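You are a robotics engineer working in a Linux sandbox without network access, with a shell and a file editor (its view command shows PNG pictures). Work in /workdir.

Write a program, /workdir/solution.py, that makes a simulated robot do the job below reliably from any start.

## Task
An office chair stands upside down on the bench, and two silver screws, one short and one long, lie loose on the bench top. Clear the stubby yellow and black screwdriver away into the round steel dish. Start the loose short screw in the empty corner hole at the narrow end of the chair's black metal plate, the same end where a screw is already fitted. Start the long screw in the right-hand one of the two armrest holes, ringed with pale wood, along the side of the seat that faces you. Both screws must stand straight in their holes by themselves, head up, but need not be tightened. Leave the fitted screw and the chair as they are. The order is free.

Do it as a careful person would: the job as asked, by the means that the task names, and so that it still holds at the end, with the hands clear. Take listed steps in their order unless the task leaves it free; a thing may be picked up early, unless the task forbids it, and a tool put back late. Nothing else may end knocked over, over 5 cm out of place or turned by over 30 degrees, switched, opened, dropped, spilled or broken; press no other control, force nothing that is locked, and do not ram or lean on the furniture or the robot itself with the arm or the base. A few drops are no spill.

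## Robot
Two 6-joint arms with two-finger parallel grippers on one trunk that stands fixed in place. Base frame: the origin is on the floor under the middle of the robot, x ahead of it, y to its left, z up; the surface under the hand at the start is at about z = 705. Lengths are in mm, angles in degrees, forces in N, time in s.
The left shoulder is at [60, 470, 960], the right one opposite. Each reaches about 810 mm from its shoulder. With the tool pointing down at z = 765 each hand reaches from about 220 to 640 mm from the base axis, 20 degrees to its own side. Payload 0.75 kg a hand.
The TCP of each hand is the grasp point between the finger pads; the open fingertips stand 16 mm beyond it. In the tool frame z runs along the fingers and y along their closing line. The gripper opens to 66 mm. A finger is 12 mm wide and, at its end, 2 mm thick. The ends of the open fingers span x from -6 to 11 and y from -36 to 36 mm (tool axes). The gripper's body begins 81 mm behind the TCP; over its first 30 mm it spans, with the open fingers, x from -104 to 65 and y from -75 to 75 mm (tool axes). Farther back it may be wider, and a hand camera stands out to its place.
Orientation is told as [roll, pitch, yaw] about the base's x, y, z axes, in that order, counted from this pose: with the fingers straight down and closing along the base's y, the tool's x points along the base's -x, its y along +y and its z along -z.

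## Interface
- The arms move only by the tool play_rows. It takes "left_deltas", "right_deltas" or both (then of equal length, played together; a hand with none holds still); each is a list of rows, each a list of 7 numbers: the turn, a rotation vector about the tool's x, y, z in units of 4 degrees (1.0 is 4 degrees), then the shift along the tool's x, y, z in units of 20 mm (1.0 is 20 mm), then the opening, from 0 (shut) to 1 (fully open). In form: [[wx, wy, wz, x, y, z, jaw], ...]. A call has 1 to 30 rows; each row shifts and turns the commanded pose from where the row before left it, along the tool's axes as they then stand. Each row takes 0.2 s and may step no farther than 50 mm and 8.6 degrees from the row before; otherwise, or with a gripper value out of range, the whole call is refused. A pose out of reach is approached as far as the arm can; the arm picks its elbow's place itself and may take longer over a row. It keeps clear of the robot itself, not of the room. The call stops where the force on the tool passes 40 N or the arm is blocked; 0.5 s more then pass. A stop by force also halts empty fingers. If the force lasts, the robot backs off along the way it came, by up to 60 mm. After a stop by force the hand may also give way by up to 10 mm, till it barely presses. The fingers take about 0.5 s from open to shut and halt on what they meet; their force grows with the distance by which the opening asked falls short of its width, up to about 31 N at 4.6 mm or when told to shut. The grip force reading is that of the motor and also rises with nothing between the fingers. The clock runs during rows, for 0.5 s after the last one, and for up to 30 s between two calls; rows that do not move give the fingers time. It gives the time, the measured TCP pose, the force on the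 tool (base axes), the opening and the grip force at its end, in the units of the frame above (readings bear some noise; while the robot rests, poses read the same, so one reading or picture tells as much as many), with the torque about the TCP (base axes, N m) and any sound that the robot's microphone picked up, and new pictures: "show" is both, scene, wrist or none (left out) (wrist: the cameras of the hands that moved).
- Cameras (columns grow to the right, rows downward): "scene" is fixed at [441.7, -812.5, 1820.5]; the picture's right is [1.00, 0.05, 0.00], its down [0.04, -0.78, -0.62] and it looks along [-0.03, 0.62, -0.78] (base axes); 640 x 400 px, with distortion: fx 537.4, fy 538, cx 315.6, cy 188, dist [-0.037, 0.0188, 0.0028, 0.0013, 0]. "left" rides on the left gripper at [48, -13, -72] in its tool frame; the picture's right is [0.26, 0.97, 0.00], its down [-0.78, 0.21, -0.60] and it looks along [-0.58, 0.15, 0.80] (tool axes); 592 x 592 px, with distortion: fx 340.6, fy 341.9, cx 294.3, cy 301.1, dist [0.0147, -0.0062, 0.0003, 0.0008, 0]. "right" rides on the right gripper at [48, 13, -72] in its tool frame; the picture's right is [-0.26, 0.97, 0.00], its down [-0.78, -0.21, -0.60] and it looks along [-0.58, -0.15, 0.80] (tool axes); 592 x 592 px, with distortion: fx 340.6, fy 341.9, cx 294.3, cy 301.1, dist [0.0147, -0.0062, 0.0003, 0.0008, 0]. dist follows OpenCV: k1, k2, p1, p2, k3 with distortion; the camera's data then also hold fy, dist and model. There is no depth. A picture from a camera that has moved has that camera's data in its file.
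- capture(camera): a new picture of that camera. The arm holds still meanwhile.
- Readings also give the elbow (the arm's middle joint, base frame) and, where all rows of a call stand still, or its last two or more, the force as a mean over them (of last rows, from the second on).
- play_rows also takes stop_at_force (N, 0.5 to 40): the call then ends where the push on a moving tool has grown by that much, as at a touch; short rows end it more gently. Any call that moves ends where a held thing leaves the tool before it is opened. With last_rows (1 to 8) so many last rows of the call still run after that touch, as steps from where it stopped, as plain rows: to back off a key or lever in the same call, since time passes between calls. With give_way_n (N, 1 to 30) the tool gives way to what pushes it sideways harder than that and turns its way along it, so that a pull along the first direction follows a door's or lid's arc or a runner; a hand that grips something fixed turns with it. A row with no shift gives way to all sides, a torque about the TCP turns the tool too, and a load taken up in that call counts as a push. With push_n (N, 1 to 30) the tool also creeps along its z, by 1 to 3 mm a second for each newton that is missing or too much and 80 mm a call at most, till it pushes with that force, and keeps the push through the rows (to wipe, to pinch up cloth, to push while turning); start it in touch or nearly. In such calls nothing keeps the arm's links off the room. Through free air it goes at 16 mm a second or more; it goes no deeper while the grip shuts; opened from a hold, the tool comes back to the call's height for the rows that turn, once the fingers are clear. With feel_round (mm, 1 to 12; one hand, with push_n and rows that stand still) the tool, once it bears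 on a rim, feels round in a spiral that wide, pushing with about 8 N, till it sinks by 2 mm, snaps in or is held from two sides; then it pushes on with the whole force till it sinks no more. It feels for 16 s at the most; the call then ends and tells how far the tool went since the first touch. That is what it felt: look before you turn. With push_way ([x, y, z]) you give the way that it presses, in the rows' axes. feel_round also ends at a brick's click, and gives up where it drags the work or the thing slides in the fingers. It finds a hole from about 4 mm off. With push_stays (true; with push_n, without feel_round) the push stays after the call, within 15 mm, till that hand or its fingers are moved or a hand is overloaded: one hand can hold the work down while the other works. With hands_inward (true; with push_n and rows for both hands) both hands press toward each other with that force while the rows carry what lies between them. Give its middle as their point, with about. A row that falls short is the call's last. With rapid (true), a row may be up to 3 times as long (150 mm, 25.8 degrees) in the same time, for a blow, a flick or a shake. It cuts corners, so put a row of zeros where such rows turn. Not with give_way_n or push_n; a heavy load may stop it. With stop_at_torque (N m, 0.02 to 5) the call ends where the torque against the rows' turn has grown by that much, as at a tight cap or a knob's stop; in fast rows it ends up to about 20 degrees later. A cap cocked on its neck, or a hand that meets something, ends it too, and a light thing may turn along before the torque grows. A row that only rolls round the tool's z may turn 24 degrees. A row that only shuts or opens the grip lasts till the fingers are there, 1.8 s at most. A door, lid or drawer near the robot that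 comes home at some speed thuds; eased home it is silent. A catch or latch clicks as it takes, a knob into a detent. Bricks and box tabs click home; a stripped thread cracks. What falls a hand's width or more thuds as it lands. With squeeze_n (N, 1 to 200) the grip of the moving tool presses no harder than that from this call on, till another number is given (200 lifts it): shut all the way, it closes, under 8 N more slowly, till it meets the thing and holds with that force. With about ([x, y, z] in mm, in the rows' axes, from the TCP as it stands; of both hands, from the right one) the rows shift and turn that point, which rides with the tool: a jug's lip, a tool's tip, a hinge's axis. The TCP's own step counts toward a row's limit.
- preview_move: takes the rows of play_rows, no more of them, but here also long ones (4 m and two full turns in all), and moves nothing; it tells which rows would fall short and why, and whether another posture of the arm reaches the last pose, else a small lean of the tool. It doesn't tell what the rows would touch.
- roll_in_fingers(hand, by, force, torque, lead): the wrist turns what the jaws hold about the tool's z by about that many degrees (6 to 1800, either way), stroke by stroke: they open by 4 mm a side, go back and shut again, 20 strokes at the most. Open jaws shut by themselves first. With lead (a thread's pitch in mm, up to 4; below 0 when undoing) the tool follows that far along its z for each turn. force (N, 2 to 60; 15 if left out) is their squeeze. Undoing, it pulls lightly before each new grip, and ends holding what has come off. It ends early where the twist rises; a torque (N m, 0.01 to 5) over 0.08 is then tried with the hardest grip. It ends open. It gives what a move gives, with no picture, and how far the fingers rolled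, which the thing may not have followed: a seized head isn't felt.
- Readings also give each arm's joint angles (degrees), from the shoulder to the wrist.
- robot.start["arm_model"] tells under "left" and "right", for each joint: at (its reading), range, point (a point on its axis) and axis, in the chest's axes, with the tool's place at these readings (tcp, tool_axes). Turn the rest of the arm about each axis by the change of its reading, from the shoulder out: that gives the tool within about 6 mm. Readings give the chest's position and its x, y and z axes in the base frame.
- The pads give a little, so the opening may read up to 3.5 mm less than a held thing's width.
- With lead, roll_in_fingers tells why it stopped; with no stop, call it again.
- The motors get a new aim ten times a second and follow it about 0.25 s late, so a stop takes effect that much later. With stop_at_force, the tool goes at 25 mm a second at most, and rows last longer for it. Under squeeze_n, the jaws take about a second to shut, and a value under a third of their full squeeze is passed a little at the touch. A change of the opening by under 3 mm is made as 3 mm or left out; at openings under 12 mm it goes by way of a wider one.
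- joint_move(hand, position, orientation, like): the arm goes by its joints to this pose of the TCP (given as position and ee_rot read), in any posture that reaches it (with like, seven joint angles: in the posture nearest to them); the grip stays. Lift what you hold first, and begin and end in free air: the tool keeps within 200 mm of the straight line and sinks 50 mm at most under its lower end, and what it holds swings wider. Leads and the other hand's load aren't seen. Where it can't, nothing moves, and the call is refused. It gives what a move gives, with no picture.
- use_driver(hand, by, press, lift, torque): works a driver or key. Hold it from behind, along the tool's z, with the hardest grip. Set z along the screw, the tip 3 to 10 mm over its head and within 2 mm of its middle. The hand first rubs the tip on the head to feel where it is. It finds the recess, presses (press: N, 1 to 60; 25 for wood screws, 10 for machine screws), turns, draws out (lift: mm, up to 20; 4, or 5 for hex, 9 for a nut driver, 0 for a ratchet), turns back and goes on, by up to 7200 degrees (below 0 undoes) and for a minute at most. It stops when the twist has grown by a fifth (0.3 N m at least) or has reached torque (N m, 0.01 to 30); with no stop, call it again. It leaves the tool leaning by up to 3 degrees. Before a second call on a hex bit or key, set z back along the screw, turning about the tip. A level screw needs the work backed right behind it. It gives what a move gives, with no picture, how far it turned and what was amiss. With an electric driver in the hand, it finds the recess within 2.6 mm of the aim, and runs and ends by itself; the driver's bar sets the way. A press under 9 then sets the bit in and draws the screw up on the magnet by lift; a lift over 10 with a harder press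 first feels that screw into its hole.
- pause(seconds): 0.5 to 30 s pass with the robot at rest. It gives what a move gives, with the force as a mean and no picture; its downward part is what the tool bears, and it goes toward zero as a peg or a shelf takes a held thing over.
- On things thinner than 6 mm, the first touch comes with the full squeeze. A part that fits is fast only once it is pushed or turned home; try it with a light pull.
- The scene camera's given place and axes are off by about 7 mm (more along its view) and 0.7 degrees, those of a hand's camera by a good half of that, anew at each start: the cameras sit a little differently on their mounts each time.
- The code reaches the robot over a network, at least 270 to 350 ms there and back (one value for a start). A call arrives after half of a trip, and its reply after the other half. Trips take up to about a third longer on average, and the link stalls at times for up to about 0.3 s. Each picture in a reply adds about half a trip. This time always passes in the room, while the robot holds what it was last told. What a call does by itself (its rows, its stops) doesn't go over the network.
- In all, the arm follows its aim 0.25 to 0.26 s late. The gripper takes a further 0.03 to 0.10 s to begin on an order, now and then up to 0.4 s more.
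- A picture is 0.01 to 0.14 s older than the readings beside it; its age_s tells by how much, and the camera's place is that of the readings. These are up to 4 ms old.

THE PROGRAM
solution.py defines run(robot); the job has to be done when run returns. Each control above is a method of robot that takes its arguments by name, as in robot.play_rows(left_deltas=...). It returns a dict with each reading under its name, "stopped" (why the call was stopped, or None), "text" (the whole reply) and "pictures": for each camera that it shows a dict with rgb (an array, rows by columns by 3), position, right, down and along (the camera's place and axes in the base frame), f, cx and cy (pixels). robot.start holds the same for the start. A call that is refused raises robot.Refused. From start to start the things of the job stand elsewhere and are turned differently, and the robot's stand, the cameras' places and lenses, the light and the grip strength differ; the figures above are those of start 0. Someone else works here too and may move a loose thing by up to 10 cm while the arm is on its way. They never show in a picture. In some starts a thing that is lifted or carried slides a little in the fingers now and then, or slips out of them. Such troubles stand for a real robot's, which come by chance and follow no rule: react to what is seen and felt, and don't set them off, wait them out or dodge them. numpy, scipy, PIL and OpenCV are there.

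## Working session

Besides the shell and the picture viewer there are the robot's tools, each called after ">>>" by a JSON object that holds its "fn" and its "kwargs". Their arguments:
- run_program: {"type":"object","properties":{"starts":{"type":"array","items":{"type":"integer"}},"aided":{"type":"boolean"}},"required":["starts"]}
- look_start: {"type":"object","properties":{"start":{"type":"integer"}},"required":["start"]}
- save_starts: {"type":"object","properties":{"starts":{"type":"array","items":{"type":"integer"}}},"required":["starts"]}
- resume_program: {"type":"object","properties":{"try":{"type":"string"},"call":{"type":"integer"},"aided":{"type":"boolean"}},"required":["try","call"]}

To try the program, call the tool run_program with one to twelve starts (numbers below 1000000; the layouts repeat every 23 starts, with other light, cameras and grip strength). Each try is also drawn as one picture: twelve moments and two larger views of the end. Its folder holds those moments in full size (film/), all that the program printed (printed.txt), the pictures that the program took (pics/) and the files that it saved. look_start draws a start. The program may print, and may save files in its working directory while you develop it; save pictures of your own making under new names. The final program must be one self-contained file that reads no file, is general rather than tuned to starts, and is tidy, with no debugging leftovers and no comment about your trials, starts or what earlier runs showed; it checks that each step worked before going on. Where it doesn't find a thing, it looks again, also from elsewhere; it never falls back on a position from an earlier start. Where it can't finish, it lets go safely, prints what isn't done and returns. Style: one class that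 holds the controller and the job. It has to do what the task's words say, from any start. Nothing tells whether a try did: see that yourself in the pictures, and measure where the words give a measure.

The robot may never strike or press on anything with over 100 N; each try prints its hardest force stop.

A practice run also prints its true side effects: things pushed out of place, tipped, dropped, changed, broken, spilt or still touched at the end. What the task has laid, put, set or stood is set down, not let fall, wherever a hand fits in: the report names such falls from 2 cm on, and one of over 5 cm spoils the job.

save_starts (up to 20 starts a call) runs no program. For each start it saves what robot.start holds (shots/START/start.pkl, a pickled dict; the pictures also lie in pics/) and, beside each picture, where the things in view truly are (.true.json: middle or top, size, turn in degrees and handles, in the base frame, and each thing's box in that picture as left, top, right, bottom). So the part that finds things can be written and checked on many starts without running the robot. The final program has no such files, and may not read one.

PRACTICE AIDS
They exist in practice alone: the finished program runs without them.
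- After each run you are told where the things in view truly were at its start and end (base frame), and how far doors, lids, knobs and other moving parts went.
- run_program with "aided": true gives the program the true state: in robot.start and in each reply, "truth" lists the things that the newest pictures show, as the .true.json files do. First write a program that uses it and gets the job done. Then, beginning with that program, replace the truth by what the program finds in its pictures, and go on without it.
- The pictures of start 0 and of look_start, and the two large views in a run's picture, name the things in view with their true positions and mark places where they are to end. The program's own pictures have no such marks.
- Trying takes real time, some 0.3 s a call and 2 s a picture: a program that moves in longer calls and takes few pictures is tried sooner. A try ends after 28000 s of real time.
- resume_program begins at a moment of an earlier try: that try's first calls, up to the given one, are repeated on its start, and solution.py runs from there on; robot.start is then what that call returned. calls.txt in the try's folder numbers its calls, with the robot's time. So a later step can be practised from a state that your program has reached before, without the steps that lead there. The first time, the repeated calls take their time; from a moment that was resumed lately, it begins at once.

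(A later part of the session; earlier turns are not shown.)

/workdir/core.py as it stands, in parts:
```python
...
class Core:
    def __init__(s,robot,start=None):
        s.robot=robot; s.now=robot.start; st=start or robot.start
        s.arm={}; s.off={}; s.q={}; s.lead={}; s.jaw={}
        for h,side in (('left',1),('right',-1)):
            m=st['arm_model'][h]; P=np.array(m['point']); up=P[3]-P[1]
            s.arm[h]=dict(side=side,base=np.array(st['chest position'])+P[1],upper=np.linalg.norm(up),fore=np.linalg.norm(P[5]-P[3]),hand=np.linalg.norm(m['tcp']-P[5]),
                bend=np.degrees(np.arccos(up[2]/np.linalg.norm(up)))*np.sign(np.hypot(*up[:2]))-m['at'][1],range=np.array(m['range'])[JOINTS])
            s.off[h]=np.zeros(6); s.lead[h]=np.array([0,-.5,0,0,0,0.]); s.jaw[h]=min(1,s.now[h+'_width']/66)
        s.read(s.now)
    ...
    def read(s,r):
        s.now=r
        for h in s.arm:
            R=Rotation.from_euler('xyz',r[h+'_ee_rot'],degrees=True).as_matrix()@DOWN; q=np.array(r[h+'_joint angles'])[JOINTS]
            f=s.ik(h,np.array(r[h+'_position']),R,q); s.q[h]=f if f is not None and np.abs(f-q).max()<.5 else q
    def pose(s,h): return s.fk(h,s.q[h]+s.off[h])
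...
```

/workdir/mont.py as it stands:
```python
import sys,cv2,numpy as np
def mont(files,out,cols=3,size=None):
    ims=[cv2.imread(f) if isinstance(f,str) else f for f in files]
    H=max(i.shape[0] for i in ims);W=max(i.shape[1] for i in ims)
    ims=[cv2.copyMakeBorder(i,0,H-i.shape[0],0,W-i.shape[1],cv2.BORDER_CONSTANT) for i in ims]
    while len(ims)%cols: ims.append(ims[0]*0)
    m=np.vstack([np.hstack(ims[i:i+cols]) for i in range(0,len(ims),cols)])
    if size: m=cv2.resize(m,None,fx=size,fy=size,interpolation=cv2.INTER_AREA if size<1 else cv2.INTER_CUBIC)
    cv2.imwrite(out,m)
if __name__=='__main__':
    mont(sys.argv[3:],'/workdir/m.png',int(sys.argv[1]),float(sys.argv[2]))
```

```bash
mkdir -p /workdir/parts && cd /workdir && cat > parts/00_head.py <<'EOF'
"""Puts the stubby screwdriver into the dish and starts two screws in an upturned office chair.

Lengths are in mm and angles in degrees. A pose is a place and a matrix whose columns are the tool's axes.
"""
from itertools import product
from types import SimpleNamespace as Record

import cv2
import numpy as np
from scipy import ndimage
from scipy.optimize import least_squares
from scipy.spatial.transform import Rotation

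HANDS = ('left', 'right')
OTHER = {'left': 'right', 'right': 'left'}
JOINTS = [0, 1, 3, 4, 5, 6]                  # the readings that belong to real joints
UP = np.array([0., 0., 1.])
TOOL_DOWN = np.diag([-1., 1., -1.])          # the tool's axes at roll = pitch = yaw = 0
FULL_OPENING = 66.
SLAB_FRONT, SLAB_TOP = 165., 835.            # the plate that carries the robot's shoulders
BENCH_HEIGHT = 705.                          # as told; measured before anything is touched

# Balls that cover a hand, as x, y, z (tool axes) and radius.
HAND_BALLS = np.array([[0, 0, -150, 42], [0, 45, -97, 30], [0, -45, -97, 30], [30, 0, -97, 35], [-40, 0, -105, 35],
                       [-78, 0, -92, 36], [48, 0, -72, 22], [0, 28, -55, 24], [0, -28, -55, 24], [0, 0, -15, 18]], float)

# The chair's build. Its x runs into the seat and its y from the right to the left armrest hole of the near side;
# the origin is that right hole, and z counts from the seat's upturned face.
SEAT_THICKNESS = 80.
ARMREST_SPACING = 141.
PLATE_HOLE = np.array([112., 160., 3.])
COLUMN = np.array([184., 61., 0.])


def unit(v):
    v = np.asarray(v, float)
    return v / np.linalg.norm(v, axis=-1, keepdims=True)


def length(v):
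    return np.linalg.norm(v, axis=-1)


def wrap(angle):
    return (np.asarray(angle) + 180) % 360 - 180


def bearing(v):
    v = np.asarray(v)
    return np.degrees(np.arctan2(v[..., 1], v[..., 0]))


def rotation(vector):
    return Rotation.from_rotvec(vector, degrees=True).as_matrix()


def rotation_vector(matrix):
    return Rotation.from_matrix(matrix).as_rotvec(degrees=True)


def about_y(angle):
    return rotation(np.multiply.outer(angle, [0., 1., 0.]))


def about_z(angle):
    return rotation(np.multiply.outer(angle, UP))


def heading(angle):
    return about_z(angle)[..., 0]


def leaning(azimuth, tilt, roll=0.):
    """Tool axes for fingers that lean from straight down toward an azimuth; at roll 0 the camera trails."""
    return about_z(azimuth) @ about_y(180 - np.asarray(tilt)) @ about_z(roll)


def combinations(*choices):
    """One array per list of choices, together holding every combination."""
    return np.array(list(product(*choices)), float).T


class ChairJob:
    """The controller of both arms, and the job."""

    def __init__(self, robot):
        self.robot = robot
        self.random = np.random.default_rng(0)
        self.sift = cv2.SIFT_create(1200, contrastThreshold=.015)
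        self.arms = {hand: self.build_arm(hand) for hand in HANDS}
        self.views, self.matches = [], []
        self.bench = BENCH_HEIGHT
        self.chair = None
        self.take_readings(robot.start)
        for hand, arm in self.arms.items():
            picture = robot.start['pictures'][hand]
            place, axes = self.pose(hand)
            arm.camera_place = (picture['position'] - place) @ axes
            arm.camera_axes = rotation(rotation_vector(axes.T @ np.c_[picture['right'], picture['down'], picture['along']]))

EOF
cat > parts/10_kin.py <<'EOF'
    # ------------------------------------------------------------------ kinematics

    def build_arm(self, hand):
        start = self.robot.start
        model = start['arm_model'][hand]
        points = np.array(model['point'])
        upper = points[3] - points[1]
        azimuth = -np.sign(points[1, 1]) * model['at'][0]
        return Record(sign=-np.sign(points[1, 1]), shoulder=start['chest position'] + points[1],
                      upper=length(upper), fore=length(points[5] - points[3]), hand=length(model['tcp'] - points[5]),
                      bend=np.degrees(np.arctan2(upper @ heading(azimuth), upper[2])) - model['at'][1],
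                      limits=np.array(model['range'])[JOINTS].T,
                      errors=np.zeros(12),            # of the six joint readings, the camera's place and its axes
                      lead=np.array([0, -.5, 0, 0, 0, 0]),     # by how much the command is ahead of the joints
                      jaw=1., joints=None)

    def chain(self, hand, joints):
        """Elbow, wrist, TCP and tool axes for one or many sets of joint angles."""
        arm, q = self.arms[hand], np.asarray(joints, float).T
        plane = about_z(arm.sign * q[0])
        elbow = arm.shoulder + (plane @ about_y(q[1] + arm.bend))[..., 2] * arm.upper
        forearm = plane @ about_y(q[1] + q[2])
        wrist = elbow + forearm[..., 2] * arm.fore
        axes = forearm @ about_z(arm.sign * q[3]) @ about_y(q[4]) @ about_z(arm.sign * q[5])
        return elbow, wrist, wrist + axes[..., 2] * arm.hand, axes

    def joints_for(self, hand, place, axes):
        """Joint angles for one or many poses; a pose out of reach gives a stretched elbow."""
        arm = self.arms[hand]
        wrist = place - axes[..., 2] * arm.hand - arm.shoulder
        span, a, b = length(wrist), arm.upper, arm.fore
        elbow, rise, inner = np.degrees(np.arccos(np.clip(
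            [(span ** 2 - a * a - b * b) / (2 * a * b), wrist[..., 2] / span, (span ** 2 + a * a - b * b) / (2 * a * span)],
            -1, 1)))
        rest = (about_z(bearing(wrist)) @ about_y(rise - inner + elbow)).swapaxes(-1, -2) @ axes
        return np.stack([arm.sign * bearing(wrist), rise - inner - arm.bend, elbow + arm.bend,
                         arm.sign * bearing(rest[..., 2]), np.degrees(np.arccos(np.clip(rest[..., 2, 2], -1, 1))),
                         arm.sign * bearing(rest[..., 2, :] * [-1, 1, 0])], axis=-1)

    def take_readings(self, reply):
        """Keeps a reply; the joint angles are refined by the pose, which is told more finely."""
        self.reply = reply
        for hand, arm in self.arms.items():
            told = np.array(reply[hand + '_joint angles'])[JOINTS]
            axes = Rotation.from_euler('xyz', reply[hand + '_ee_rot'], degrees=True).as_matrix() @ TOOL_DOWN
            fine = self.joints_for(hand, np.array(reply[hand + '_position']), axes)
            arm.joints = fine if np.abs(fine - told).max() < .5 else told

    def joints(self, hand):
        return self.arms[hand].joints + self.arms[hand].errors[:6]

    def pose(self, hand):
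        return self.chain(hand, self.joints(hand))[2:]

    def width(self, hand):
        return self.reply[hand + '_width']

EOF
cat > parts/20_motion.py <<'EOF'
    # ------------------------------------------------------------------ moving

    def play(self, hand, rows, **options):
        """Plays rows of any number; tells whether all of them ran."""
        for first in range(0, len(rows), 30):
            self.take_readings(self.robot.play_rows(**{hand + '_deltas': rows[first:first + 30]}, **options))
            if self.reply['stopped']:
                self.arms[hand].lead = np.zeros(6)
                return False
        return True

    def still_row(self, hand):
        return [0.] * 6 + [self.arms[hand].jaw]

    def slack(self, hand, joints):
        """How far the command has to be behind or ahead of each joint before friction and weight let it move."""
        reach = length((self.chain(hand, joints)[1] - self.arms[hand].shoulder)[:2])
        return np.array([-.15, -1.3 - reach / 700, -.5, -.1, -.3, -.1]), np.array([.15, .5, .4, .1, .2, .1])

    def follow(self, hand, path):
        """Moves through a list of joint angles, leading each joint by its slack; tells whether the arm arrived."""
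        arm = self.arms[hand]
        begin = last = arm.joints
        lead = arm.lead
        place, axes = self.chain(hand, begin + lead)[2:]
        rows = []
        for joints in np.asarray(path) - arm.errors[:6]:
            behind, ahead = self.slack(hand, joints)
            lead = np.where(joints - last > .03, ahead, np.where(joints - last < -.03, behind, lead))
            next_place, next_axes = self.chain(hand, joints + lead)[2:]
            turn, shift = rotation_vector(axes.T @ next_axes), next_place - place
            count = int(max(length(shift) / 48, length(turn) / 8.4)) + 1
            for part in range(count):
                along = shift @ axes @ rotation(turn * part / count)
                rows.append([*map(float, turn / count / 4), *map(float, along / count / 20), arm.jaw])
            last, place, axes = joints, next_place, next_axes
        if not self.play(hand, rows + [self.still_row(hand)]):
            return False
        left_over = np.clip(last + lead - arm.joints, *self.slack(hand, arm.joints))
        arm.lead = np.where(np.abs(arm.joints - begin) > .2, lead, left_over)
        return np.abs(arm.joints - last).max() < 4

    def line_to(self, hand, place, axes=None, step=20.):
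        """Moves straight to a pose, by so many mm a row."""
        start, start_axes = self.pose(hand)
        turn = np.zeros(3) if axes is None else rotation_vector(start_axes.T @ axes)
        count = int(max(length(place - start) / step, length(turn) / 5)) + 1
        parts = np.arange(1, count + 1)[:, None] / count
        path = self.joints_for(hand, start + (place - start) * parts, start_axes @ rotation(turn * parts))
        return self.follow(hand, path)

    def shift(self, hand, offset):
        """Shifts the command a little, leaving the joints' slack as it is."""
        arm = self.arms[hand]
        place, axes = self.chain(hand, arm.joints + arm.lead)[2:]
        along = offset @ self.pose(hand)[1]
        if not self.play(hand, [[0., 0., 0., *map(float, along / 20), arm.jaw]]):
            return False
        arm.lead = self.joints_for(hand, place + axes @ along, axes) - arm.joints
        return True

    def set_jaws(self, hand, opening):
        """Opens or shuts the fingers and returns the opening at which they have come to rest."""
        self.arms[hand].jaw = float(opening / FULL_OPENING)
        self.play(hand, [self.still_row(hand)] * 4)
        return self.width(hand)

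EOF
cat > parts/30_plan.py <<'EOF'
    # ------------------------------------------------------------------ keeping clear

    def balls(self, hand, joints):
        """Middles and radii of balls that cover the arm, for one or many sets of joint angles."""
        arm, q = self.arms[hand], np.asarray(joints).T
        elbow, wrist, place, axes = self.chain(hand, joints)
        corner = arm.shoulder + (about_z(arm.sign * q[0]) @ about_y(q[1]))[..., 2] * 285
        middles = [arm.shoulder + (corner - arm.shoulder) * part for part in (.45, .6, .75, .88, 1)]
        middles += [elbow + (wrist - elbow) * part for part in np.linspace(0, 1, 8)]
        middles += [place + axes @ ball[:3] for ball in HAND_BALLS]
        return np.stack(middles, axis=-2), np.r_[[28] * 3, 36, 42, 50, 36, [28] * 3, [38] * 3, HAND_BALLS[:, 3]]

    def clearance(self, hand, joints):
        """The least distance from the arm to the room, the slab and the other arm; below 0 in an unfit posture."""
        arm = self.arms[hand]
        points, radii = self.balls(hand, joints)
        x, z = points[..., 0], points[..., 2]
        others, other_radii = self.balls(OTHER[hand], self.joints(OTHER[hand]))
        gaps = [z - self.bench, np.hypot(np.maximum(x - SLAB_FRONT, 0), np.maximum(z - SLAB_TOP, 0)) - 5,
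                length(points[..., :2]) - 45, (length(points[..., None, :] - others) - other_radii).min(-1) - 10,
                self.chair_distance(points)]
        fit = ((joints > arm.limits[0] + 4) & (joints < arm.limits[1] - 4)).all(-1)
        fit &= (joints[..., 2] > 42) & (joints[..., 2] < 160) & (joints[..., 4] > 12)
        return np.where(fit, (np.min(gaps, axis=0) - radii).min(-1), -100)

    def chair_distance(self, points):
        """The distance to the chair; as long as it hasn't been found, to wherever it could be."""
        x, z = points[..., 0], points[..., 2] - self.bench
        if self.chair is None:
            return np.minimum(np.maximum(290 - x, 375 - z), np.minimum(430 - x, z - 130))
        return np.full(x.shape, 1000.)

    def way_is_free(self, hand, start, goal, margin):
        count = int(np.abs((goal - start) * [3, 3, 2.5, 1.2, 1.2, .8]).max() / 5) + 2
        return self.clearance(hand, np.linspace(start, goal, count)[1:]).min() >= margin

    def route(self, hand, goal):
        """Postures that lead to the goal by free straight moves of the joints, or None."""
        start = self.joints(hand)
        margin = min(20, self.clearance(hand, start) - 1, self.clearance(hand, goal) - 1)
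        if self.way_is_free(hand, start, goal, margin):
            return [goal]
        spread = self.random.uniform(.2, 1.5, (1500, 1)) * [20, 25, 25, 40, 30, 40]
        stops = self.random.normal(start + (goal - start) * self.random.random((1500, 6)), spread)
        stops = stops[self.clearance(hand, stops) > margin + 5]
        stops = stops[np.argsort(self.effort(stops - start) + self.effort(stops - goal))][:250]
        from_start, to_goal = [], []
        for stop in stops:
            leaves, arrives = self.way_is_free(hand, start, stop, margin), self.way_is_free(hand, stop, goal, margin)
            if leaves and arrives:
                return [stop, goal]
            from_start += [stop] * bool(leaves)
            to_goal += [stop] * bool(arrives)
        for first, second in sorted(product(from_start[:25], to_goal[:25]), key=lambda two: self.effort(two[0] - two[1])):
            if self.way_is_free(hand, first, second, margin):
                return [first, second, goal]
        return None

    @staticmethod
    def effort(change):
        return length(change * [2, 2, 2, 1, 1, .6])

    def travel(self, hand, goal):
        """Moves to a posture round all that is in the way; tells whether the arm arrived."""
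        stops = self.route(hand, goal)
        if stops is None:
            return False
        path = [self.joints(hand)]
        for stop in stops:
            count = int(np.abs((stop - path[-1]) / [3, 3, 4, 6, 6, 7]).max()) + 2
            path += list(np.linspace(path[-1], stop, count)[1:]) + [stop]
        return self.follow(hand, path[1:])

EOF
cat > parts/40_cam.py <<'EOF'
    # ------------------------------------------------------------------ pictures and self-calibration

    def photograph(self, hand):
        self.play(hand, [self.still_row(hand)], show='wrist')
        return self.view_from(hand, self.reply['pictures'][hand])

    def view_from(self, hand, picture):
        lens = np.array([[picture['f'], 0, picture['cx']], [0, picture['fy'], picture['cy']], [0, 0, 1]])
        return Record(hand=hand, joints=self.arms[hand].joints, width=self.width(hand), rgb=picture['rgb'],
                      lens=lens, distortion=np.array(picture['dist'], float))

    def camera(self, hand, joints, errors=None):
        """The place and axes of a hand's camera at these joint readings."""
        arm = self.arms[hand]
        errors = arm.errors if errors is None else errors
        place, axes = self.chain(hand, joints + errors[:6])[2:]
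        return place + axes @ (arm.camera_place + errors[6:9]), axes @ rotation(errors[9:]) @ arm.camera_axes

    def pixels(self, view, points):
        """Where points of the room lie in a picture; far outside it if they are behind the camera."""
        place, axes = self.camera(view.hand, view.joints)
        local = (points - place) @ axes
        x, y = np.moveaxis(np.clip(local[..., :2] / np.maximum(local[..., 2:], 1e-3), -5, 5), -1, 0)
        k1, k2, p1, p2 = view.distortion[:4]
        square = np.minimum(x * x + y * y, 2)
        gain = 1 + k1 * square + k2 * square ** 2
        bent = np.stack([x * gain + 2 * p1 * x * y + p2 * (square + 2 * x * x),
                         y * gain + 2 * p2 * x * y + p1 * (square + 2 * y * y)], axis=-1)
        return bent * np.diag(view.lens)[:2] + view.lens[:2, 2]

    def free_sight(self, view, margin):
        """A mask of the pixels that the hand's own fingers don't hide."""
        mask = np.ones(view.rgb.shape[:2], np.uint8)
        place, axes = self.chain(view.hand, view.joints + self.arms[view.hand].errors[:6])[2:]
        for side in (-1, 1):
            corners = np.array([[x * half, side * (view.width / 2 + y), z] for x in (-1, 1) for half, y, z in
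                                ((6, 0, 16), (6, 3, 16), (19, 0, -50), (19, 30, -50))])
            outline = cv2.convexHull(self.pixels(view, place + corners @ axes.T).astype(np.int32))
            cv2.fillPoly(mask, [outline], 0)
            cv2.polylines(mask, [outline], True, 0, 2 * margin + 1)
        return mask

    def remember(self, view):
        """Adds a picture to those that calibrate the arms, with the spots that it shares with earlier ones."""
        grey = cv2.GaussianBlur(cv2.cvtColor(view.rgb, cv2.COLOR_RGB2GRAY), (0, 0), .8)
        spots, looks = self.sift.detectAndCompute(cv2.createCLAHE(3, (4, 4)).apply(grey), self.free_sight(view, 25))
        if len(spots) < 20:
            return view
        flat = cv2.undistortPoints(np.array([[spot.pt] for spot in spots]), view.lens, view.distortion)[:, 0]
        view.rays = np.c_[flat, np.ones(len(flat))]
        view.looks = np.sqrt(looks / looks.sum(1, keepdims=True))
        for index, earlier in enumerate(self.views):
            likeness = view.looks @ earlier.looks.T
            here, there = np.arange(len(likeness)), likeness.argmax(1)
            second, best = np.partition(likeness, -2)[:, -2:].T
            good = (likeness.argmax(0)[there] == here) & (1 - best < .64 * (1 - second))
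            good &= length(view.rays - earlier.rays[there]) > .01
            if good.sum() >= 12:
                one, two = view.rays[good], earlier.rays[there[good]]
                agree = cv2.findEssentialMat(one[:, :2], two[:, :2], np.eye(3), cv2.RANSAC, .999, .004)[1]
                if agree is not None and agree.sum() >= 10:
                    kept = self.random.permutation(np.flatnonzero(agree))[:60]
                    self.matches += [(len(self.views), index, *one[k], *two[k]) for k in kept]
        self.views.append(view)
        return view

    def match_rays(self, errors):
        """Origins and directions of the two rays of every shared spot, for these errors of both arms."""
        places, axes = np.zeros((len(self.views), 3)), np.zeros((len(self.views), 3, 3))
        for hand, arm_errors in zip(HANDS, errors.reshape(2, 12)):
            own = [index for index, view in enumerate(self.views) if view.hand == hand]
            places[own], axes[own] = self.camera(hand, np.array([self.views[k].joints for k in own]), arm_errors)
        table = self.match_table
        return [(places[index], unit(np.einsum('nij,nj->ni', axes[index], rays)))
                for index, rays in ((table[:, 0].astype(int), table[:, 2:5]), (table[:, 1].astype(int), table[:, 5:]))]

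    def calibrate(self):
        """Finds the errors of the joint readings and camera mounts that make the rays to each shared spot meet."""
        self.match_table = np.array(self.matches)
        expected = np.tile([.7, .7, .7, 1.5, 2.5, 1.5, 5, 5, 5, .4, .4, .4], 2)

        def misses(errors, tolerance):
            (place, one), (other_place, two) = self.match_rays(errors)
            base = unit(other_place - place)
            normal = np.cross(base, one)
            miss = 340 * (normal * two).sum(1) / np.hypot(length(normal), length(np.cross(base, two)) + 1e-3)
            return np.r_[np.sign(miss) * np.sqrt(np.log1p((miss / tolerance) ** 2)), errors / expected]

        errors = np.concatenate([arm.errors for arm in self.arms.values()])
        for tolerance in (1,) if errors.any() else (20, 4, 1):
            errors = least_squares(misses, errors, x_scale=expected, args=(tolerance,), ftol=1e-5, max_nfev=25).x
        for arm, arm_errors in zip(self.arms.values(), errors.reshape(2, 12)):
            arm.errors = arm_errors

EOF
cat > parts/60_steps.py <<'EOF'
    # ------------------------------------------------------------------ the survey

    def lookout(self, hand, x, height, azimuth, tilt, roll=0.):
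        """A posture with the wrist drawn back over the slab; azimuth and roll count toward the other arm."""
        arm = self.arms[hand]
        axes = leaning(arm.sign * azimuth, tilt, arm.sign * roll)
        return self.joints_for(hand, [x, -arm.sign * 210, height] + axes[:, 2] * arm.hand, axes)

    def survey(self):
        for hand in HANDS:
            self.remember(self.view_from(hand, self.robot.start['pictures'][hand]))
        for hand in HANDS:
            place = self.pose(hand)[0]
            self.line_to(hand, np.r_[140, place[1:]])
        for hand in HANDS:
            for outlook in ((140, 1240, -25, 8), (140, 1240, 10, 12), (140, 1240, 45, 10),
                            (200, 1120, 30, 10, -40), (190, 1020, 35, 40), (190, 1020, 5, 60, 20),
                            (190, 1020, 10, 35, -90), (150, 1150, 0, 10)):
                goal = self.lookout(hand, *outlook)
                ok = self.travel(hand, goal)
                print(hand, outlook, ok, self.clearance(hand, goal), self.joints(hand) - goal, self.reply['stopped'])
                if ok:
                    self.remember(self.photograph(hand))
        self.calibrate()
EOF
cat > mk.sh <<'EOF'
cat /workdir/parts/*.py > /workdir/job.py
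EOF
sh mk.sh; cat > t0.py <<'EOF'
import pickle,time
from job import *
np.set_printoptions(suppress=True,linewidth=200,precision=2)
class R: start=pickle.load(open('shots/15/start.pkl','rb'))
j=ChairJob(R)
for h in HANDS:
    print(j.arms[h].bend,j.joints(h),j.pose(h)[0],R.start[h+'_position'],j.clearance(h,j.joints(h)))
    for o in ((140, 1240, -25, 8), (140, 1240, 10, 12), (140, 1240, 45, 10),(200, 1120, 30, 10, -40), (190, 1020, 35, 40), (190, 1020, 5, 60, 20),(190, 1020, 10, 35, -90), (150, 1150, 0, 10)):
        j.arms[OTHER[h]].joints=j.lookout(OTHER[h],150,1150,0,10)
        g=j.lookout(h,*o); print(o,g,j.clearance(h,g),j.camera(h,g)[0])
EOF
python3 t0.py
```

```text
11.230766792637528 [60.1  13.31 72.   -0.04 95.36 60.  ] [ 271.3  102.7 1063.1] [271.3, 102.7, 1063.1] -95.77881206604775
(140, 1240, -25, 8) [ 72.89 -16.29 111.02  -7.94  86.41  98.47] 30.409456066146163 [ 118.2   186.12 1106.41]
(140, 1240, 10, 12) [ 72.89 -16.29 111.02 -10.83  79.92  64.29] 16.80858304077509 [ 117.69  201.31 1104.66]
(140, 1240, 45, 10) [ 72.89 -16.29 111.02  -4.79  76.46  28.65] 46.45748288264761 [ 113.41  219.01 1105.45]
(200, 1120, 30, 10, -40) [ 61.69  -5.19 123.92  -6.57  52.91  -4.73] 19.70297874570474 [191.71 239.53 986.02]
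(190, 1020, 35, 40) [ 63.43   7.43 132.59 -79.08  18.16 101.04] 25.499987968036407 [220.12 173.73 890.89]
(190, 1020, 5, 60, 20) [ 63.43   7.43 132.59 -92.03  47.59 152.14] 14.381354428314125 [277.67 174.07 920.43]
(190, 1020, 10, 35, -90) [ 63.43   7.43 132.59 -60.14  32.08  13.71] 15.690209603286121 [260.71 246.43 907.91]
(150, 1150, 0, 10) [ 70.9  -11.53 124.26 -10.49  64.34  75.21] 8.480456255823299 [ 124.83  197.57 1015.45]
11.225635204703416 [ 70.91 -11.51 124.23 -10.49  64.36  75.22] [ 184.69 -210.    953.28] [330.6, -713.3, 1044.4] 8.473040390653864
(140, 1240, -25, 8) [ 72.9  -16.27 110.99  -7.94  86.42  98.48] 30.404069368360865 [ 117.81 -186.17 1107.76]
(140, 1240, 10, 12) [ 72.9  -16.27 110.99 -10.84  79.92  64.3 ] 16.79983880288208 [ 117.31 -201.6  1105.98]
(140, 1240, 45, 10) [ 72.9  -16.27 110.99  -4.79  76.46  28.67] 46.45223907409786 [ 113.29 -219.43 1106.79]
(200, 1120, 30, 10, -40) [ 61.71  -5.17 123.89  -6.57  52.93  -4.71] 19.745036207017392 [ 191.65 -239.86  987.38]
(190, 1020, 35, 40) [ 63.44   7.44 132.56 -78.98  18.17 100.96] 25.467273070706028 [ 219.43 -174.48  891.86]
(190, 1020, 5, 60, 20) [ 63.44   7.44 132.56 -91.99  47.6  152.1 ] 14.402707561036323 [ 276.39 -174.34  920.94]
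(190, 1020, 10, 35, -90) [ 63.44   7.44 132.56 -60.1   32.11  13.67] 15.65522667864309 [ 260.13 -246.67  909.16]
(150, 1150, 0, 10) [ 70.91 -11.51 124.23 -10.49  64.36  75.22] 8.473040390653864 [ 124.45 -197.78 1016.79]
```

```bash
cd /workdir && cat > dj.py <<'EOF'
import sys,pickle,time,os
from job import *
import job
np.set_printoptions(suppress=True,linewidth=200,precision=2)
class Fake:
    def __init__(s,start): s.start=start
def dump(j,name='state.pkl'):
    d={k:v for k,v in j.__dict__.items() if k not in ('robot','sift') and not callable(v)}
    pickle.dump(d,open(name,'wb'))
def load(name,robot=None,cls=ChairJob):
    j=cls.__new__(cls); j.__dict__.update(pickle.load(open(name,'rb'))); j.sift=cv2.SIFT_create(1200, contrastThreshold=.015); j.robot=robot
    if robot is not None: j.take_readings(robot.start)
    return j
EOF
cat > solution.py <<'EOF'
import sys; sys.path.insert(0,'/workdir')
from dj import *
def run(robot):
    j=ChairJob(robot); t=time.time()
    import io,contextlib
    with contextlib.redirect_stdout(open('log.txt','w')): j.survey()
    print(time.time()-t,len(j.matches),[a.errors for a in j.arms.values()]); dump(j)
EOF
```

```text
(no output)
```

>>> {"fn": "run_program", "kwargs": {"starts": [0,1,2,4,5,9,15,20]}}

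```text
start 0: the program ran to its end; ended at 88 s after 34 calls; force stops 0; side effects: none; picture: runs/027_start0/film.png
truly, at the start (base frame, mm): stubby screwdriver middle [515.0, -56.0, 801.0], turned -17.0 degrees; screw dish middle [298.0, -227.0, 718.0], turned 56.0 degrees; short screw middle [364.0, 169.0, 710.0], turned 0.0 degrees; near left plate hole top [641.0, 80.0, 780.0], turned -102.0 degrees; long screw middle [335.0, 86.0, 710.0], turned -90.0 degrees; near right armrest hole top [510.0, -65.0, 780.0], turned -102.0 degrees; castor middle [399.0, -2.0, 1167.0], turned -102.0 degrees; castor socket middle [567.0, -296.0, 1135.0], turned to 0.0 degrees (shut 0.0, open 360.0); castor middle [645.0, 251.0, 1167.0], turned -102.0 degrees; gas lift middle [700.0, -27.0, 1061.0], slid to -0.0 (shut -100.0, open 0.0); five-star base middle [700.0, -27.0, 1120.0], turned to -0.0 degrees (shut 0.0, open 360.0); tension knob middle [700.0, -101.0, 852.0], turned to 360.0 degrees (shut 0.0, open 1440.0)
truly, at the end (base frame, mm): stubby screwdriver middle [515.0, -56.0, 801.0], turned -17.0 degrees; screw dish middle [298.0, -227.0, 718.0], turned 56.0 degrees; short screw middle [364.0, 169.0, 710.0], turned 0.0 degrees; near left plate hole top [641.0, 80.0, 780.0], turned -102.0 degrees; long screw middle [335.0, 86.0, 710.0], turned -90.0 degrees; near right armrest hole top [510.0, -65.0, 780.0], turned -102.0 degrees; castor middle [399.0, -2.0, 1167.0], turned -102.0 degrees; castor socket middle [567.0, -296.0, 1135.0], turned to 0.0 degrees (shut 0.0, open 360.0)
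truly, parts that move: castor socket turns from 0 (shut) to 360 (open) degrees: 0 at the start, 0 to 0 on the way, 0 at the end; gas lift slides from -100 (shut) to 0 (open) mm: -0 at the start, -0 to -0 on the way, -0 at the end; five-star base turns from 0 (shut) to 360 (open) degrees: -0 at the start, -0 to -0 on the way, -0 at the end; tension knob turns from 0 (shut) to 1440 (open) degrees: 360 at the start, 360 to 360 on the way, 360 at the end; tilt housing turns from 0 (shut) to 12 (open) degrees: -0 at the start, -0 to -0 on the way, -0 at the end
81.49109983444214 2540 [array([ 0.67, -0.28,  0.28, -0.06, -2.67,  0.95, -9.39,  2.19,  5.43, -0.  ,  0.7 , -0.07]), array([-0.78, -0.26,  0.3 ,  0.6 ,  0.18,  0.59,  1.85, -2.95, -0.85,  0.02, -0.19,  0.06])]

start 1: the program ran to its end; ended at 86 s after 34 calls; force stops 0; side effects: none; picture: runs/027_start1/film.png
truly, at the start (base frame, mm): stubby screwdriver middle [465.0, -56.0, 801.0], turned -17.0 degrees; screw dish middle [264.0, -156.0, 718.0], turned -110.0 degrees; short screw middle [314.0, 169.0, 710.0], turned 0.0 degrees; near left plate hole top [591.0, 80.0, 780.0], turned -102.0 degrees; long screw middle [285.0, 86.0, 710.0], turned -90.0 degrees; near right armrest hole top [460.0, -65.0, 780.0], turned -102.0 degrees; castor middle [349.0, -2.0, 1167.0], turned -102.0 degrees; castor socket middle [518.0, -296.0, 1135.0], turned to 0.0 degrees (shut 0.0, open 360.0); gas lift middle [650.0, -27.0, 1061.0], slid to -0.0 (shut -100.0, open 0.0); five-star base middle [650.0, -27.0, 1120.0], turned to -0.0 degrees (shut 0.0, open 360.0); tension knob middle [650.0, -101.0, 852.0], turned to 360.0 degrees (shut 0.0, open 1440.0)
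truly, at the end (base frame, mm): stubby screwdriver middle [465.0, -56.0, 801.0], turned -17.0 degrees; screw dish middle [264.0, -156.0, 718.0], turned -110.0 degrees; short screw middle [314.0, 169.0, 710.0], turned 0.0 degrees; near left plate hole top [591.0, 80.0, 780.0], turned -102.0 degrees; long screw middle [285.0, 86.0, 710.0], turned -90.0 degrees; near right armrest hole top [460.0, -65.0, 780.0], turned -102.0 degrees; castor middle [349.0, -2.0, 1167.0], turned -102.0 degrees; castor socket middle [518.0, -296.0, 1135.0], turned to 0.0 degrees (shut 0.0, open 360.0)
truly, parts that move: castor socket turns from 0 (shut) to 360 (open) degrees: 0 at the start, 0 to 0 on the way, 0 at the end; gas lift slides from -100 (shut) to 0 (open) mm: -0 at the start, -0 to -0 on the way, -0 at the end; five-star base turns from 0 (shut) to 360 (open) degrees: -0 at the start, -0 to -0 on the way, -0 at the end; tension knob turns from 0 (shut) to 1440 (open) degrees: 360 at the start, 360 to 360 on the way, 360 at the end; tilt housing turns from 0 (shut) to 12 (open) degrees: -0 at the start, -0 to -0 on the way, -0 at the end; height lever turns from 0 (shut) to 12 (open) degrees: -0 at the start, -0 to -0 on the way, -0 at the end
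80.52799344062805 2389 [array([ 0.75, -0.05, -0.03, -0.8 , -1.11, -1.46,  0.61,  0.3 ,  0.26,  0.32, -0.35,  0.1 ]), array([-1.72,  0.06, -0.04,  2.25,  2.17, -2.87,  3.69, -0.57, -2.1 , -0.35, -0.33, -0.2 ])]

start 2: the program ran to its end; ended at 89 s after 34 calls; force stops 0; side effects: none; picture: runs/027_start2/film.png
truly, at the start (base frame, mm): stubby screwdriver middle [465.0, -106.0, 801.0], turned -17.0 degrees; screw dish middle [247.0, -211.0, 718.0], turned 26.0 degrees; short screw middle [314.0, 119.0, 710.0], turned 0.0 degrees; near left plate hole top [591.0, 30.0, 780.0], turned -102.0 degrees; long screw middle [285.0, 36.0, 710.0], turned -90.0 degrees; near right armrest hole top [460.0, -115.0, 780.0], turned -102.0 degrees; castor socket middle [517.0, -346.0, 1135.0], turned to 0.0 degrees (shut 0.0, open 360.0); castor middle [349.0, -52.0, 1167.0], turned -102.0 degrees; gas lift middle [650.0, -77.0, 1061.0], slid to -0.0 (shut -100.0, open 0.0); five-star base middle [650.0, -77.0, 1120.0], turned to -0.0 degrees (shut 0.0, open 360.0); tension knob middle [650.0, -151.0, 852.0], turned to 360.0 degrees (shut 0.0, open 1440.0); tilt housing middle [650.0, -84.0, 840.0], turned to -0.0 degrees (shut 0.0, open 12.0); red screwdriver middle [644.0, 93.0, 800.0], turned 174.0 degrees; tilt mechanism middle [650.0, -71.0, 803.0], turned -90.0 degrees; chair seat middle [668.0, -63.0, 745.0], turned -102.0 degrees; short screw middle [709.0, 30.0, 779.0], turned -82.0 degrees
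truly, at the end (base frame, mm): stubby screwdriver middle [465.0, -106.0, 801.0], turned -17.0 degrees; screw dish middle [247.0, -211.0, 718.0], turned 26.0 degrees; short screw middle [314.0, 119.0, 710.0], turned 0.0 degrees; near left plate hole top [591.0, 30.0, 780.0], turned -102.0 degrees; long screw middle [285.0, 36.0, 710.0], turned -90.0 degrees; near right armrest hole top [460.0, -115.0, 780.0], turned -102.0 degrees; castor middle [349.0, -52.0, 1167.0], turned -102.0 degrees; castor socket middle [517.0, -346.0, 1135.0], turned to 0.0 degrees (shut 0.0, open 360.0)
truly, parts that move: castor socket turns from 0 (shut) to 360 (open) degrees: 0 at the start, 0 to 0 on the way, 0 at the end; gas lift slides from -100 (shut) to 0 (open) mm: -0 at the start, -0 to -0 on the way, -0 at the end; five-star base turns from 0 (shut) to 360 (open) degrees: -0 at the start, -0 to -0 on the way, -0 at the end; tension knob turns from 0 (shut) to 1440 (open) degrees: 360 at the start, 360 to 360 on the way, 360 at the end; tilt housing turns from 0 (shut) to 12 (open) degrees: -0 at the start, -0 to -0 on the way, -0 at the end; height lever turns from 0 (shut) to 12 (open) degrees: -0 at the start, -0 to -0 on the way, -0 at the end
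81.93448781967163 1824 [array([ 0.17, -0.2 ,  0.02,  0.55, -0.94,  0.94, -2.89,  2.78,  6.33,  0.04,  0.18, -0.08]), array([-1.2 , -0.52,  0.33,  2.94,  0.38,  3.61, -4.71,  1.03,  4.39,  0.04, -0.11,  0.24])]

start 4: the program ran to its end; ended at 88 s after 34 calls; force stops 0; side effects: none; picture: runs/027_start4/film.png
truly, at the start (base frame, mm): stubby screwdriver middle [515.0, 44.0, 801.0], turned -17.0 degrees; screw dish middle [303.0, -51.0, 718.0], turned -79.0 degrees; short screw middle [364.0, 269.0, 710.0], turned 0.0 degrees; near left plate hole top [641.0, 180.0, 780.0], turned -102.0 degrees; long screw middle [335.0, 186.0, 710.0], turned -90.0 degrees; near right armrest hole top [510.0, 35.0, 780.0], turned -102.0 degrees; castor middle [399.0, 98.0, 1167.0], turned -102.0 degrees; tension knob middle [700.0, -1.0, 852.0], turned to 360.0 degrees (shut 0.0, open 1440.0); gas lift middle [700.0, 73.0, 1061.0], slid to -0.0 (shut -100.0, open 0.0); tilt housing middle [700.0, 66.0, 840.0], turned to -0.0 degrees (shut 0.0, open 12.0); five-star base middle [700.0, 73.0, 1120.0], turned to -0.0 degrees (shut 0.0, open 360.0); tilt mechanism middle [700.0, 79.0, 803.0], turned -90.0 degrees; chair seat middle [718.0, 87.0, 745.0], turned -102.0 degrees
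truly, at the end (base frame, mm): stubby screwdriver middle [515.0, 44.0, 801.0], turned -17.0 degrees; screw dish middle [303.0, -51.0, 718.0], turned -79.0 degrees; short screw middle [364.0, 269.0, 710.0], turned 0.0 degrees; near left plate hole top [641.0, 180.0, 780.0], turned -102.0 degrees; long screw middle [335.0, 186.0, 710.0], turned -90.0 degrees; castor middle [399.0, 98.0, 1167.0], turned -102.0 degrees
truly, parts that move: tension knob turns from 0 (shut) to 1440 (open) degrees: 360 at the start, 360 to 360 on the way, 360 at the end; gas lift slides from -100 (shut) to 0 (open) mm: -0 at the start, -0 to -0 on the way, -0 at the end; tilt housing turns from 0 (shut) to 12 (open) degrees: -0 at the start, -0 to -0 on the way, -0 at the end; five-star base turns from 0 (shut) to 360 (open) degrees: -0 at the start, -0 to -0 on the way, -0 at the end; height lever turns from 0 (shut) to 12 (open) degrees: -0 at the start, -0 to -0 on the way, -0 at the end
83.01674318313599 1934 [array([-0.95,  0.14,  0.32, -0.15,  1.63, -3.96,  5.92, -0.35,  3.58, -0.03, -0.06,  0.27]), array([ 0.49,  0.34, -0.09,  1.92, -2.61, -0.64, -1.7 , -3.99,  5.92, -0.04,  0.57, -0.03])]

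start 5: the program ran to its end; ended at 88 s after 34 calls; force stops 0; side effects: none; picture: runs/027_start5/film.png
truly, at the start (base frame, mm): stubby screwdriver middle [396.0, -191.0, 801.0], turned -62.0 degrees; screw dish middle [223.0, -42.0, 718.0], turned 61.0 degrees; short screw middle [447.0, 74.0, 710.0], turned -45.0 degrees; near left plate hole top [581.0, -184.0, 780.0], turned -147.0 degrees; long screw middle [368.0, 37.0, 710.0], turned -135.0 degrees; near right armrest hole top [385.0, -194.0, 780.0], turned -147.0 degrees; castor middle [352.0, -71.0, 1167.0], turned -147.0 degrees; gas lift middle [547.0, -302.0, 1061.0], slid to -0.0 (shut -100.0, open 0.0); five-star base middle [547.0, -302.0, 1120.0], turned to -0.0 degrees (shut 0.0, open 360.0); tension knob middle [494.0, -354.0, 852.0], turned to 360.0 degrees (shut 0.0, open 1440.0); tilt housing middle [542.0, -307.0, 840.0], turned to -0.0 degrees (shut 0.0, open 12.0); tilt mechanism middle [551.0, -297.0, 803.0], turned -135.0 degrees; height lever middle [633.0, -353.0, 845.0], turned to -0.0 degrees (shut 0.0, open 12.0); chair seat middle [569.0, -305.0, 745.0], turned -147.0 degrees; castor socket middle [719.0, -57.0, 1135.0], turned to -0.0 degrees (shut 0.0, open 360.0); castor middle [704.0, -66.0, 1167.0], turned -147.0 degrees
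truly, at the end (base frame, mm): stubby screwdriver middle [396.0, -191.0, 801.0], turned -62.0 degrees; screw dish middle [223.0, -42.0, 718.0], turned 61.0 degrees; short screw middle [447.0, 74.0, 710.0], turned -45.0 degrees; near left plate hole top [581.0, -184.0, 780.0], turned -147.0 degrees; long screw middle [368.0, 37.0, 710.0], turned -135.0 degrees; near right armrest hole top [385.0, -194.0, 780.0], turned -147.0 degrees; castor middle [352.0, -71.0, 1167.0], turned -147.0 degrees; tension knob middle [494.0, -354.0, 852.0], turned to 360.0 degrees (shut 0.0, open 1440.0); gas lift middle [547.0, -302.0, 1061.0], slid to -0.0 (shut -100.0, open 0.0); tilt housing middle [542.0, -307.0, 840.0], turned to -0.0 degrees (shut 0.0, open 12.0); five-star base middle [547.0, -302.0, 1120.0], turned to -0.0 degrees (shut 0.0, open 360.0); tilt mechanism middle [551.0, -297.0, 803.0], turned -135.0 degrees; chair seat middle [569.0, -305.0, 745.0], turned -147.0 degrees
truly, parts that move: gas lift slides from -100 (shut) to 0 (open) mm: -0 at the start, -0 to -0 on the way, -0 at the end; five-star base turns from 0 (shut) to 360 (open) degrees: -0 at the start, -0 to -0 on the way, -0 at the end; tension knob turns from 0 (shut) to 1440 (open) degrees: 360 at the start, 360 to 360 on the way, 360 at the end; tilt housing turns from 0 (shut) to 12 (open) degrees: -0 at the start, -0 to -0 on the way, -0 at the end; height lever turns from 0 (shut) to 12 (open) degrees: -0 at the start, -0 to -0 on the way, -0 at the end; castor socket turns from 0 (shut) to 360 (open) degrees: -0 at the start, -0 to -0 on the way, -0 at the end
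85.0570559501648 2749 [array([ 1.13, -0.22, -0.3 , -0.23, -2.61, -1.95, -4.21, -1.74,  3.73,  0.06,  0.11,  0.15]), array([-1.5 , -0.55,  0.28,  1.31,  1.18,  4.21,  2.21,  4.12, -3.04,  0.04,  0.13,  0.28])]

start 9: the program ran to its end; ended at 91 s after 34 calls; force stops 0; side effects: none; picture: runs/027_start9/film.png
truly, at the start (base frame, mm): stubby screwdriver middle [465.0, -156.0, 801.0], turned -17.0 degrees; screw dish middle [249.0, -186.0, 718.0], turned -166.0 degrees; short screw middle [314.0, 69.0, 710.0], turned 0.0 degrees; near left plate hole top [591.0, -20.0, 780.0], turned -102.0 degrees; long screw middle [285.0, -14.0, 710.0], turned -90.0 degrees; near right armrest hole top [460.0, -165.0, 780.0], turned -102.0 degrees; castor socket middle [517.0, -396.0, 1135.0], turned to 0.0 degrees (shut 0.0, open 360.0); gas lift middle [650.0, -127.0, 1061.0], slid to -0.0 (shut -100.0, open 0.0); five-star base middle [650.0, -127.0, 1120.0], turned to -0.0 degrees (shut 0.0, open 360.0); red screwdriver middle [644.0, 43.0, 800.0], turned 174.0 degrees; tension knob middle [650.0, -201.0, 852.0], turned to 360.0 degrees (shut 0.0, open 1440.0); tilt housing middle [650.0, -134.0, 840.0], turned to -0.0 degrees (shut 0.0, open 12.0); short screw middle [709.0, -20.0, 779.0], turned -82.0 degrees; tilt mechanism middle [650.0, -121.0, 803.0], turned -90.0 degrees; chair seat middle [668.0, -113.0, 745.0], turned -102.0 degrees; height lever middle [747.0, -102.0, 845.0], turned to -0.0 degrees (shut 0.0, open 12.0)
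truly, at the end (base frame, mm): stubby screwdriver middle [465.0, -156.0, 801.0], turned -17.0 degrees; screw dish middle [249.0, -186.0, 718.0], turned -166.0 degrees; short screw middle [314.0, 69.0, 710.0], turned 0.0 degrees; near left plate hole top [591.0, -20.0, 780.0], turned -102.0 degrees; long screw middle [285.0, -14.0, 710.0], turned -90.0 degrees; near right armrest hole top [460.0, -165.0, 780.0], turned -102.0 degrees; castor middle [349.0, -102.0, 1167.0], turned -102.0 degrees; castor socket middle [517.0, -396.0, 1135.0], turned to 0.0 degrees (shut 0.0, open 360.0)
truly, parts that move: castor socket turns from 0 (shut) to 360 (open) degrees: 0 at the start, 0 to 0 on the way, 0 at the end; gas lift slides from -100 (shut) to 0 (open) mm: -0 at the start, -0 to -0 on the way, -0 at the end; five-star base turns from 0 (shut) to 360 (open) degrees: -0 at the start, -0 to -0 on the way, -0 at the end; tension knob turns from 0 (shut) to 1440 (open) degrees: 360 at the start, 360 to 360 on the way, 360 at the end; tilt housing turns from 0 (shut) to 12 (open) degrees: -0 at the start, -0 to -0 on the way, -0 at the end; height lever turns from 0 (shut) to 12 (open) degrees: -0 at the start, -0 to -0 on the way, -0 at the end
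85.85217571258545 2344 [array([ 1.67, -0.25,  0.68, -4.38, -1.95,  0.32, -0.26,  1.83,  0.86,  0.05,  0.32, -0.03]), array([-0.73, -0.01, -0.13,  0.83,  1.54,  2.58, -2.61,  1.92,  7.91,  0.39, -0.06,  0.17])]

start 15: the program ran to its end; ended at 89 s after 27 calls; force stops 0; side effects: none; picture: runs/027_start15/film.png
truly, at the start (base frame, mm): stubby screwdriver middle [515.0, -56.0, 801.0], turned -17.0 degrees; screw dish middle [312.0, -184.0, 718.0], turned -86.0 degrees; short screw middle [364.0, 169.0, 710.0], turned 0.0 degrees; near left plate hole top [641.0, 80.0, 780.0], turned -102.0 degrees; long screw middle [335.0, 86.0, 710.0], turned -90.0 degrees; near right armrest hole top [510.0, -65.0, 780.0], turned -102.0 degrees; castor middle [398.0, -38.0, 1167.0], turned -96.0 degrees; spray bottle trigger middle [654.0, -756.0, 930.0], turned to -0.0 degrees (shut 0.0, open 20.0); rubber mallet middle [535.0, -620.0, 734.0], turned -88.0 degrees; spray bottle middle [690.0, -750.0, 840.0], turned 10.0 degrees; gas lift middle [700.0, -27.0, 1061.0], slid to -0.0 (shut -100.0, open 0.0); five-star base middle [700.0, -27.0, 1120.0], turned to 6.8 degrees (shut 0.0, open 360.0)
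truly, at the end (base frame, mm): stubby screwdriver middle [515.0, -56.0, 801.0], turned -17.0 degrees; screw dish middle [312.0, -184.0, 718.0], turned -86.0 degrees; short screw middle [364.0, 169.0, 710.0], turned 0.0 degrees; near left plate hole top [641.0, 80.0, 780.0], turned -102.0 degrees; long screw middle [335.0, 86.0, 710.0], turned -90.0 degrees; near right armrest hole top [510.0, -65.0, 780.0], turned -102.0 degrees; castor middle [398.0, -38.0, 1167.0], turned -96.0 degrees
truly, parts that move: spray bottle trigger turns from 0 (shut) to 20 (open) degrees: -0 at the start, -0 to -0 on the way, -0 at the end; gas lift slides from -100 (shut) to 0 (open) mm: -0 at the start, -0 to -0 on the way, -0 at the end; five-star base turns from 0 (shut) to 360 (open) degrees: 6.8 at the start, 6.8 to 6.8 on the way, 6.8 at the end; tilt housing turns from 0 (shut) to 12 (open) degrees: -0 at the start, -0 to -0 on the way, -0 at the end; castor socket turns from 0 (shut) to 360 (open) degrees: 0 at the start, 0 to 0 on the way, 0 at the end; sticky roll turns from 0 (shut) to 360 (open) degrees: 0 at the start, 0 to 0 on the way, 0 at the end; tension knob turns from 0 (shut) to 1440 (open) degrees: 360 at the start, 360 to 360 on the way, 360 at the end
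80.28185153007507 1200 [array([ 0.28, -0.31,  0.44, -1.62,  1.22, -0.52,  3.06, -0.94, -2.6 , -0.28,  0.  ,  0.04]), array([-0.04,  0.21,  0.26, -1.48, -1.1 , -1.35, -1.2 ,  0.16,  1.22,  0.16,  0.1 , -0.1 ])]

start 20: the program ran to its end; ended at 88 s after 34 calls; force stops 0; side effects: none; picture: runs/027_start20/film.png
truly, at the start (base frame, mm): stubby screwdriver middle [396.0, -191.0, 801.0], turned -62.0 degrees; screw dish middle [234.0, -73.0, 718.0], turned 147.0 degrees; short screw middle [447.0, 74.0, 710.0], turned -45.0 degrees; near left plate hole top [581.0, -185.0, 780.0], turned -147.0 degrees; long screw middle [368.0, 37.0, 710.0], turned -135.0 degrees; near right armrest hole top [385.0, -194.0, 780.0], turned -147.0 degrees; gas lift middle [546.0, -302.0, 1061.0], slid to -0.0 (shut -100.0, open 0.0); five-star base middle [546.0, -302.0, 1120.0], turned to -0.0 degrees (shut 0.0, open 360.0); castor middle [352.0, -71.0, 1167.0], turned -147.0 degrees; tension knob middle [494.0, -355.0, 852.0], turned to 360.0 degrees (shut 0.0, open 1440.0); tilt housing middle [542.0, -307.0, 840.0], turned to -0.0 degrees (shut 0.0, open 12.0); tilt mechanism middle [551.0, -297.0, 803.0], turned -135.0 degrees; height lever middle [633.0, -353.0, 845.0], turned to -0.0 degrees (shut 0.0, open 12.0); chair seat middle [569.0, -305.0, 745.0], turned -147.0 degrees; short screw middle [664.0, -268.0, 779.0], turned -127.0 degrees; red screwdriver middle [663.0, -177.0, 800.0], turned 129.0 degrees
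truly, at the end (base frame, mm): stubby screwdriver middle [396.0, -191.0, 801.0], turned -62.0 degrees; screw dish middle [234.0, -73.0, 718.0], turned 147.0 degrees; short screw middle [447.0, 74.0, 710.0], turned -45.0 degrees; near left plate hole top [581.0, -185.0, 780.0], turned -147.0 degrees; long screw middle [368.0, 37.0, 710.0], turned -135.0 degrees; near right armrest hole top [385.0, -194.0, 780.0], turned -147.0 degrees; castor socket middle [262.0, -399.0, 1135.0], turned to 0.0 degrees (shut 0.0, open 360.0); castor middle [352.0, -71.0, 1167.0], turned -147.0 degrees; tension knob middle [494.0, -355.0, 852.0], turned to 360.0 degrees (shut 0.0, open 1440.0); gas lift middle [546.0, -302.0, 1061.0], slid to -0.0 (shut -100.0, open 0.0); tilt housing middle [542.0, -307.0, 840.0], turned to -0.0 degrees (shut 0.0, open 12.0); five-star base middle [546.0, -302.0, 1120.0], turned to -0.0 degrees (shut 0.0, open 360.0); tilt mechanism middle [551.0, -297.0, 803.0], turned -135.0 degrees; chair seat middle [569.0, -305.0, 745.0], turned -147.0 degrees
truly, parts that move: gas lift slides from -100 (shut) to 0 (open) mm: -0 at the start, -0 to -0 on the way, -0 at the end; five-star base turns from 0 (shut) to 360 (open) degrees: -0 at the start, -0 to -0 on the way, -0 at the end; tension knob turns from 0 (shut) to 1440 (open) degrees: 360 at the start, 360 to 360 on the way, 360 at the end; tilt housing turns from 0 (shut) to 12 (open) degrees: -0 at the start, -0 to -0 on the way, -0 at the end; height lever turns from 0 (shut) to 12 (open) degrees: -0 at the start, -0 to -0 on the way, -0 at the end; castor socket turns from 0 (shut) to 360 (open) degrees: 0 at the start, 0 to 0 on the way, 0 at the end
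86.17110776901245 2850 [array([-0.61, -0.15,  0.16,  0.21,  3.41,  2.22, -4.92,  0.45, -3.35, -0.41, -0.28, -0.15]), array([-0.53, -0.39,  0.77,  3.79, -0.99,  2.66,  2.12,  2.51,  2.82, -0.21,  0.09,  0.18])]
```

```bash
cd /workdir && cat runs/027_start15/log.txt | cut -c1-150; head -4 runs/027_start5/log.txt; cat > t1.py <<'EOF'
from dj import *
from mont import mont
j=load(f'runs/{sys.argv[1]}/state.pkl'); ims=[]
for v in j.views:
    im=v.rgb[...,::-1].copy(); m=j.free_sight(v,0); im[cv2.Canny(m*255,50,100)>0]=(0,255,0); ims.append(im)
mont(ims,'m.png',6,.55)
EOF
python3 t1.py 027_start9
```

```text
left (140, 1240, -25, 8) True 30.409456066146163 [-0.16  0.02 -0.27  0.05 -0.08 -0.2 ] None
left (140, 1240, 10, 12) True 16.80858304077509 [ 0.18 -0.12  0.16  0.04 -0.13  0.47] None
left (140, 1240, 45, 10) True 46.45748288264761 [ 0.29 -0.21 -0.17 -0.36  0.47  0.34] None
left (200, 1120, 30, 10, -40) True 19.70297874570474 [-0.29  0.7   0.03  0.56  0.44 -0.66] None
left (190, 1020, 35, 40) True 25.499987968036407 [ 0.62  0.01 -0.13 -0.53  0.13  0.64] None
left (190, 1020, 5, 60, 20) True 14.381354428314125 [-0.14  0.05  0.3   0.08  0.2   0.2 ] None
left (190, 1020, 10, 35, -90) True 15.690209603286121 [-0.44  0.18  0.18 -0.01 -0.39 -0.39] None
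left (150, 1150, 0, 10) True 8.480456255823299 [ 0.21 -0.95  0.11 -0.39 -0.33 -0.07] None
right (140, 1240, -25, 8) False 30.404069368360865 [-144.25   -2.98    1.74    7.09    1.65 -169.67] None
right (140, 1240, 10, 12) False 16.79983880288208 [-144.25   -2.98    1.74    9.99    8.15 -135.5 ] None
right (140, 1240, 45, 10) False 46.45223907409786 [-144.25   -2.98    1.74    3.95   11.61  -99.86] None
right (200, 1120, 30, 10, -40) False 19.745036207017392 [-133.06  -14.08  -11.16    5.72   35.14  -66.48] None
right (190, 1020, 35, 40) False 25.467273070706028 [-64.45  -8.27 -13.37 -34.99  17.87  -8.99] None
right (190, 1020, 5, 60, 20) True 14.402707561036323 [-0.21  0.55  0.16 -0.62  0.54  0.04] None
right (190, 1020, 10, 35, -90) True 15.65522667864309 [ 0.18 -0.83  0.56 -0.8  -0.31  0.95] None
right (150, 1150, 0, 10) True 8.473040390653864 [-0.24  0.1  -0.57 -0.03  0.31 -0.2 ] None
left (140, 1240, -25, 8) True 30.40892871251532 [-0.08 -0.57  0.19 -0.05  0.02  0.27] None
left (140, 1240, 10, 12) True 16.807726986512193 [ 0.01  0.77 -0.04  0.22 -0.29  0.  ] None
left (140, 1240, 45, 10) True 46.456969517764634 [-0.1  -0.81 -0.12 -0.09  0.19  0.14] None
left (200, 1120, 30, 10, -40) True 19.707096139294208 [ 0.02  0.11  0.23 -0.2  -0.13 -0.02] None
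```

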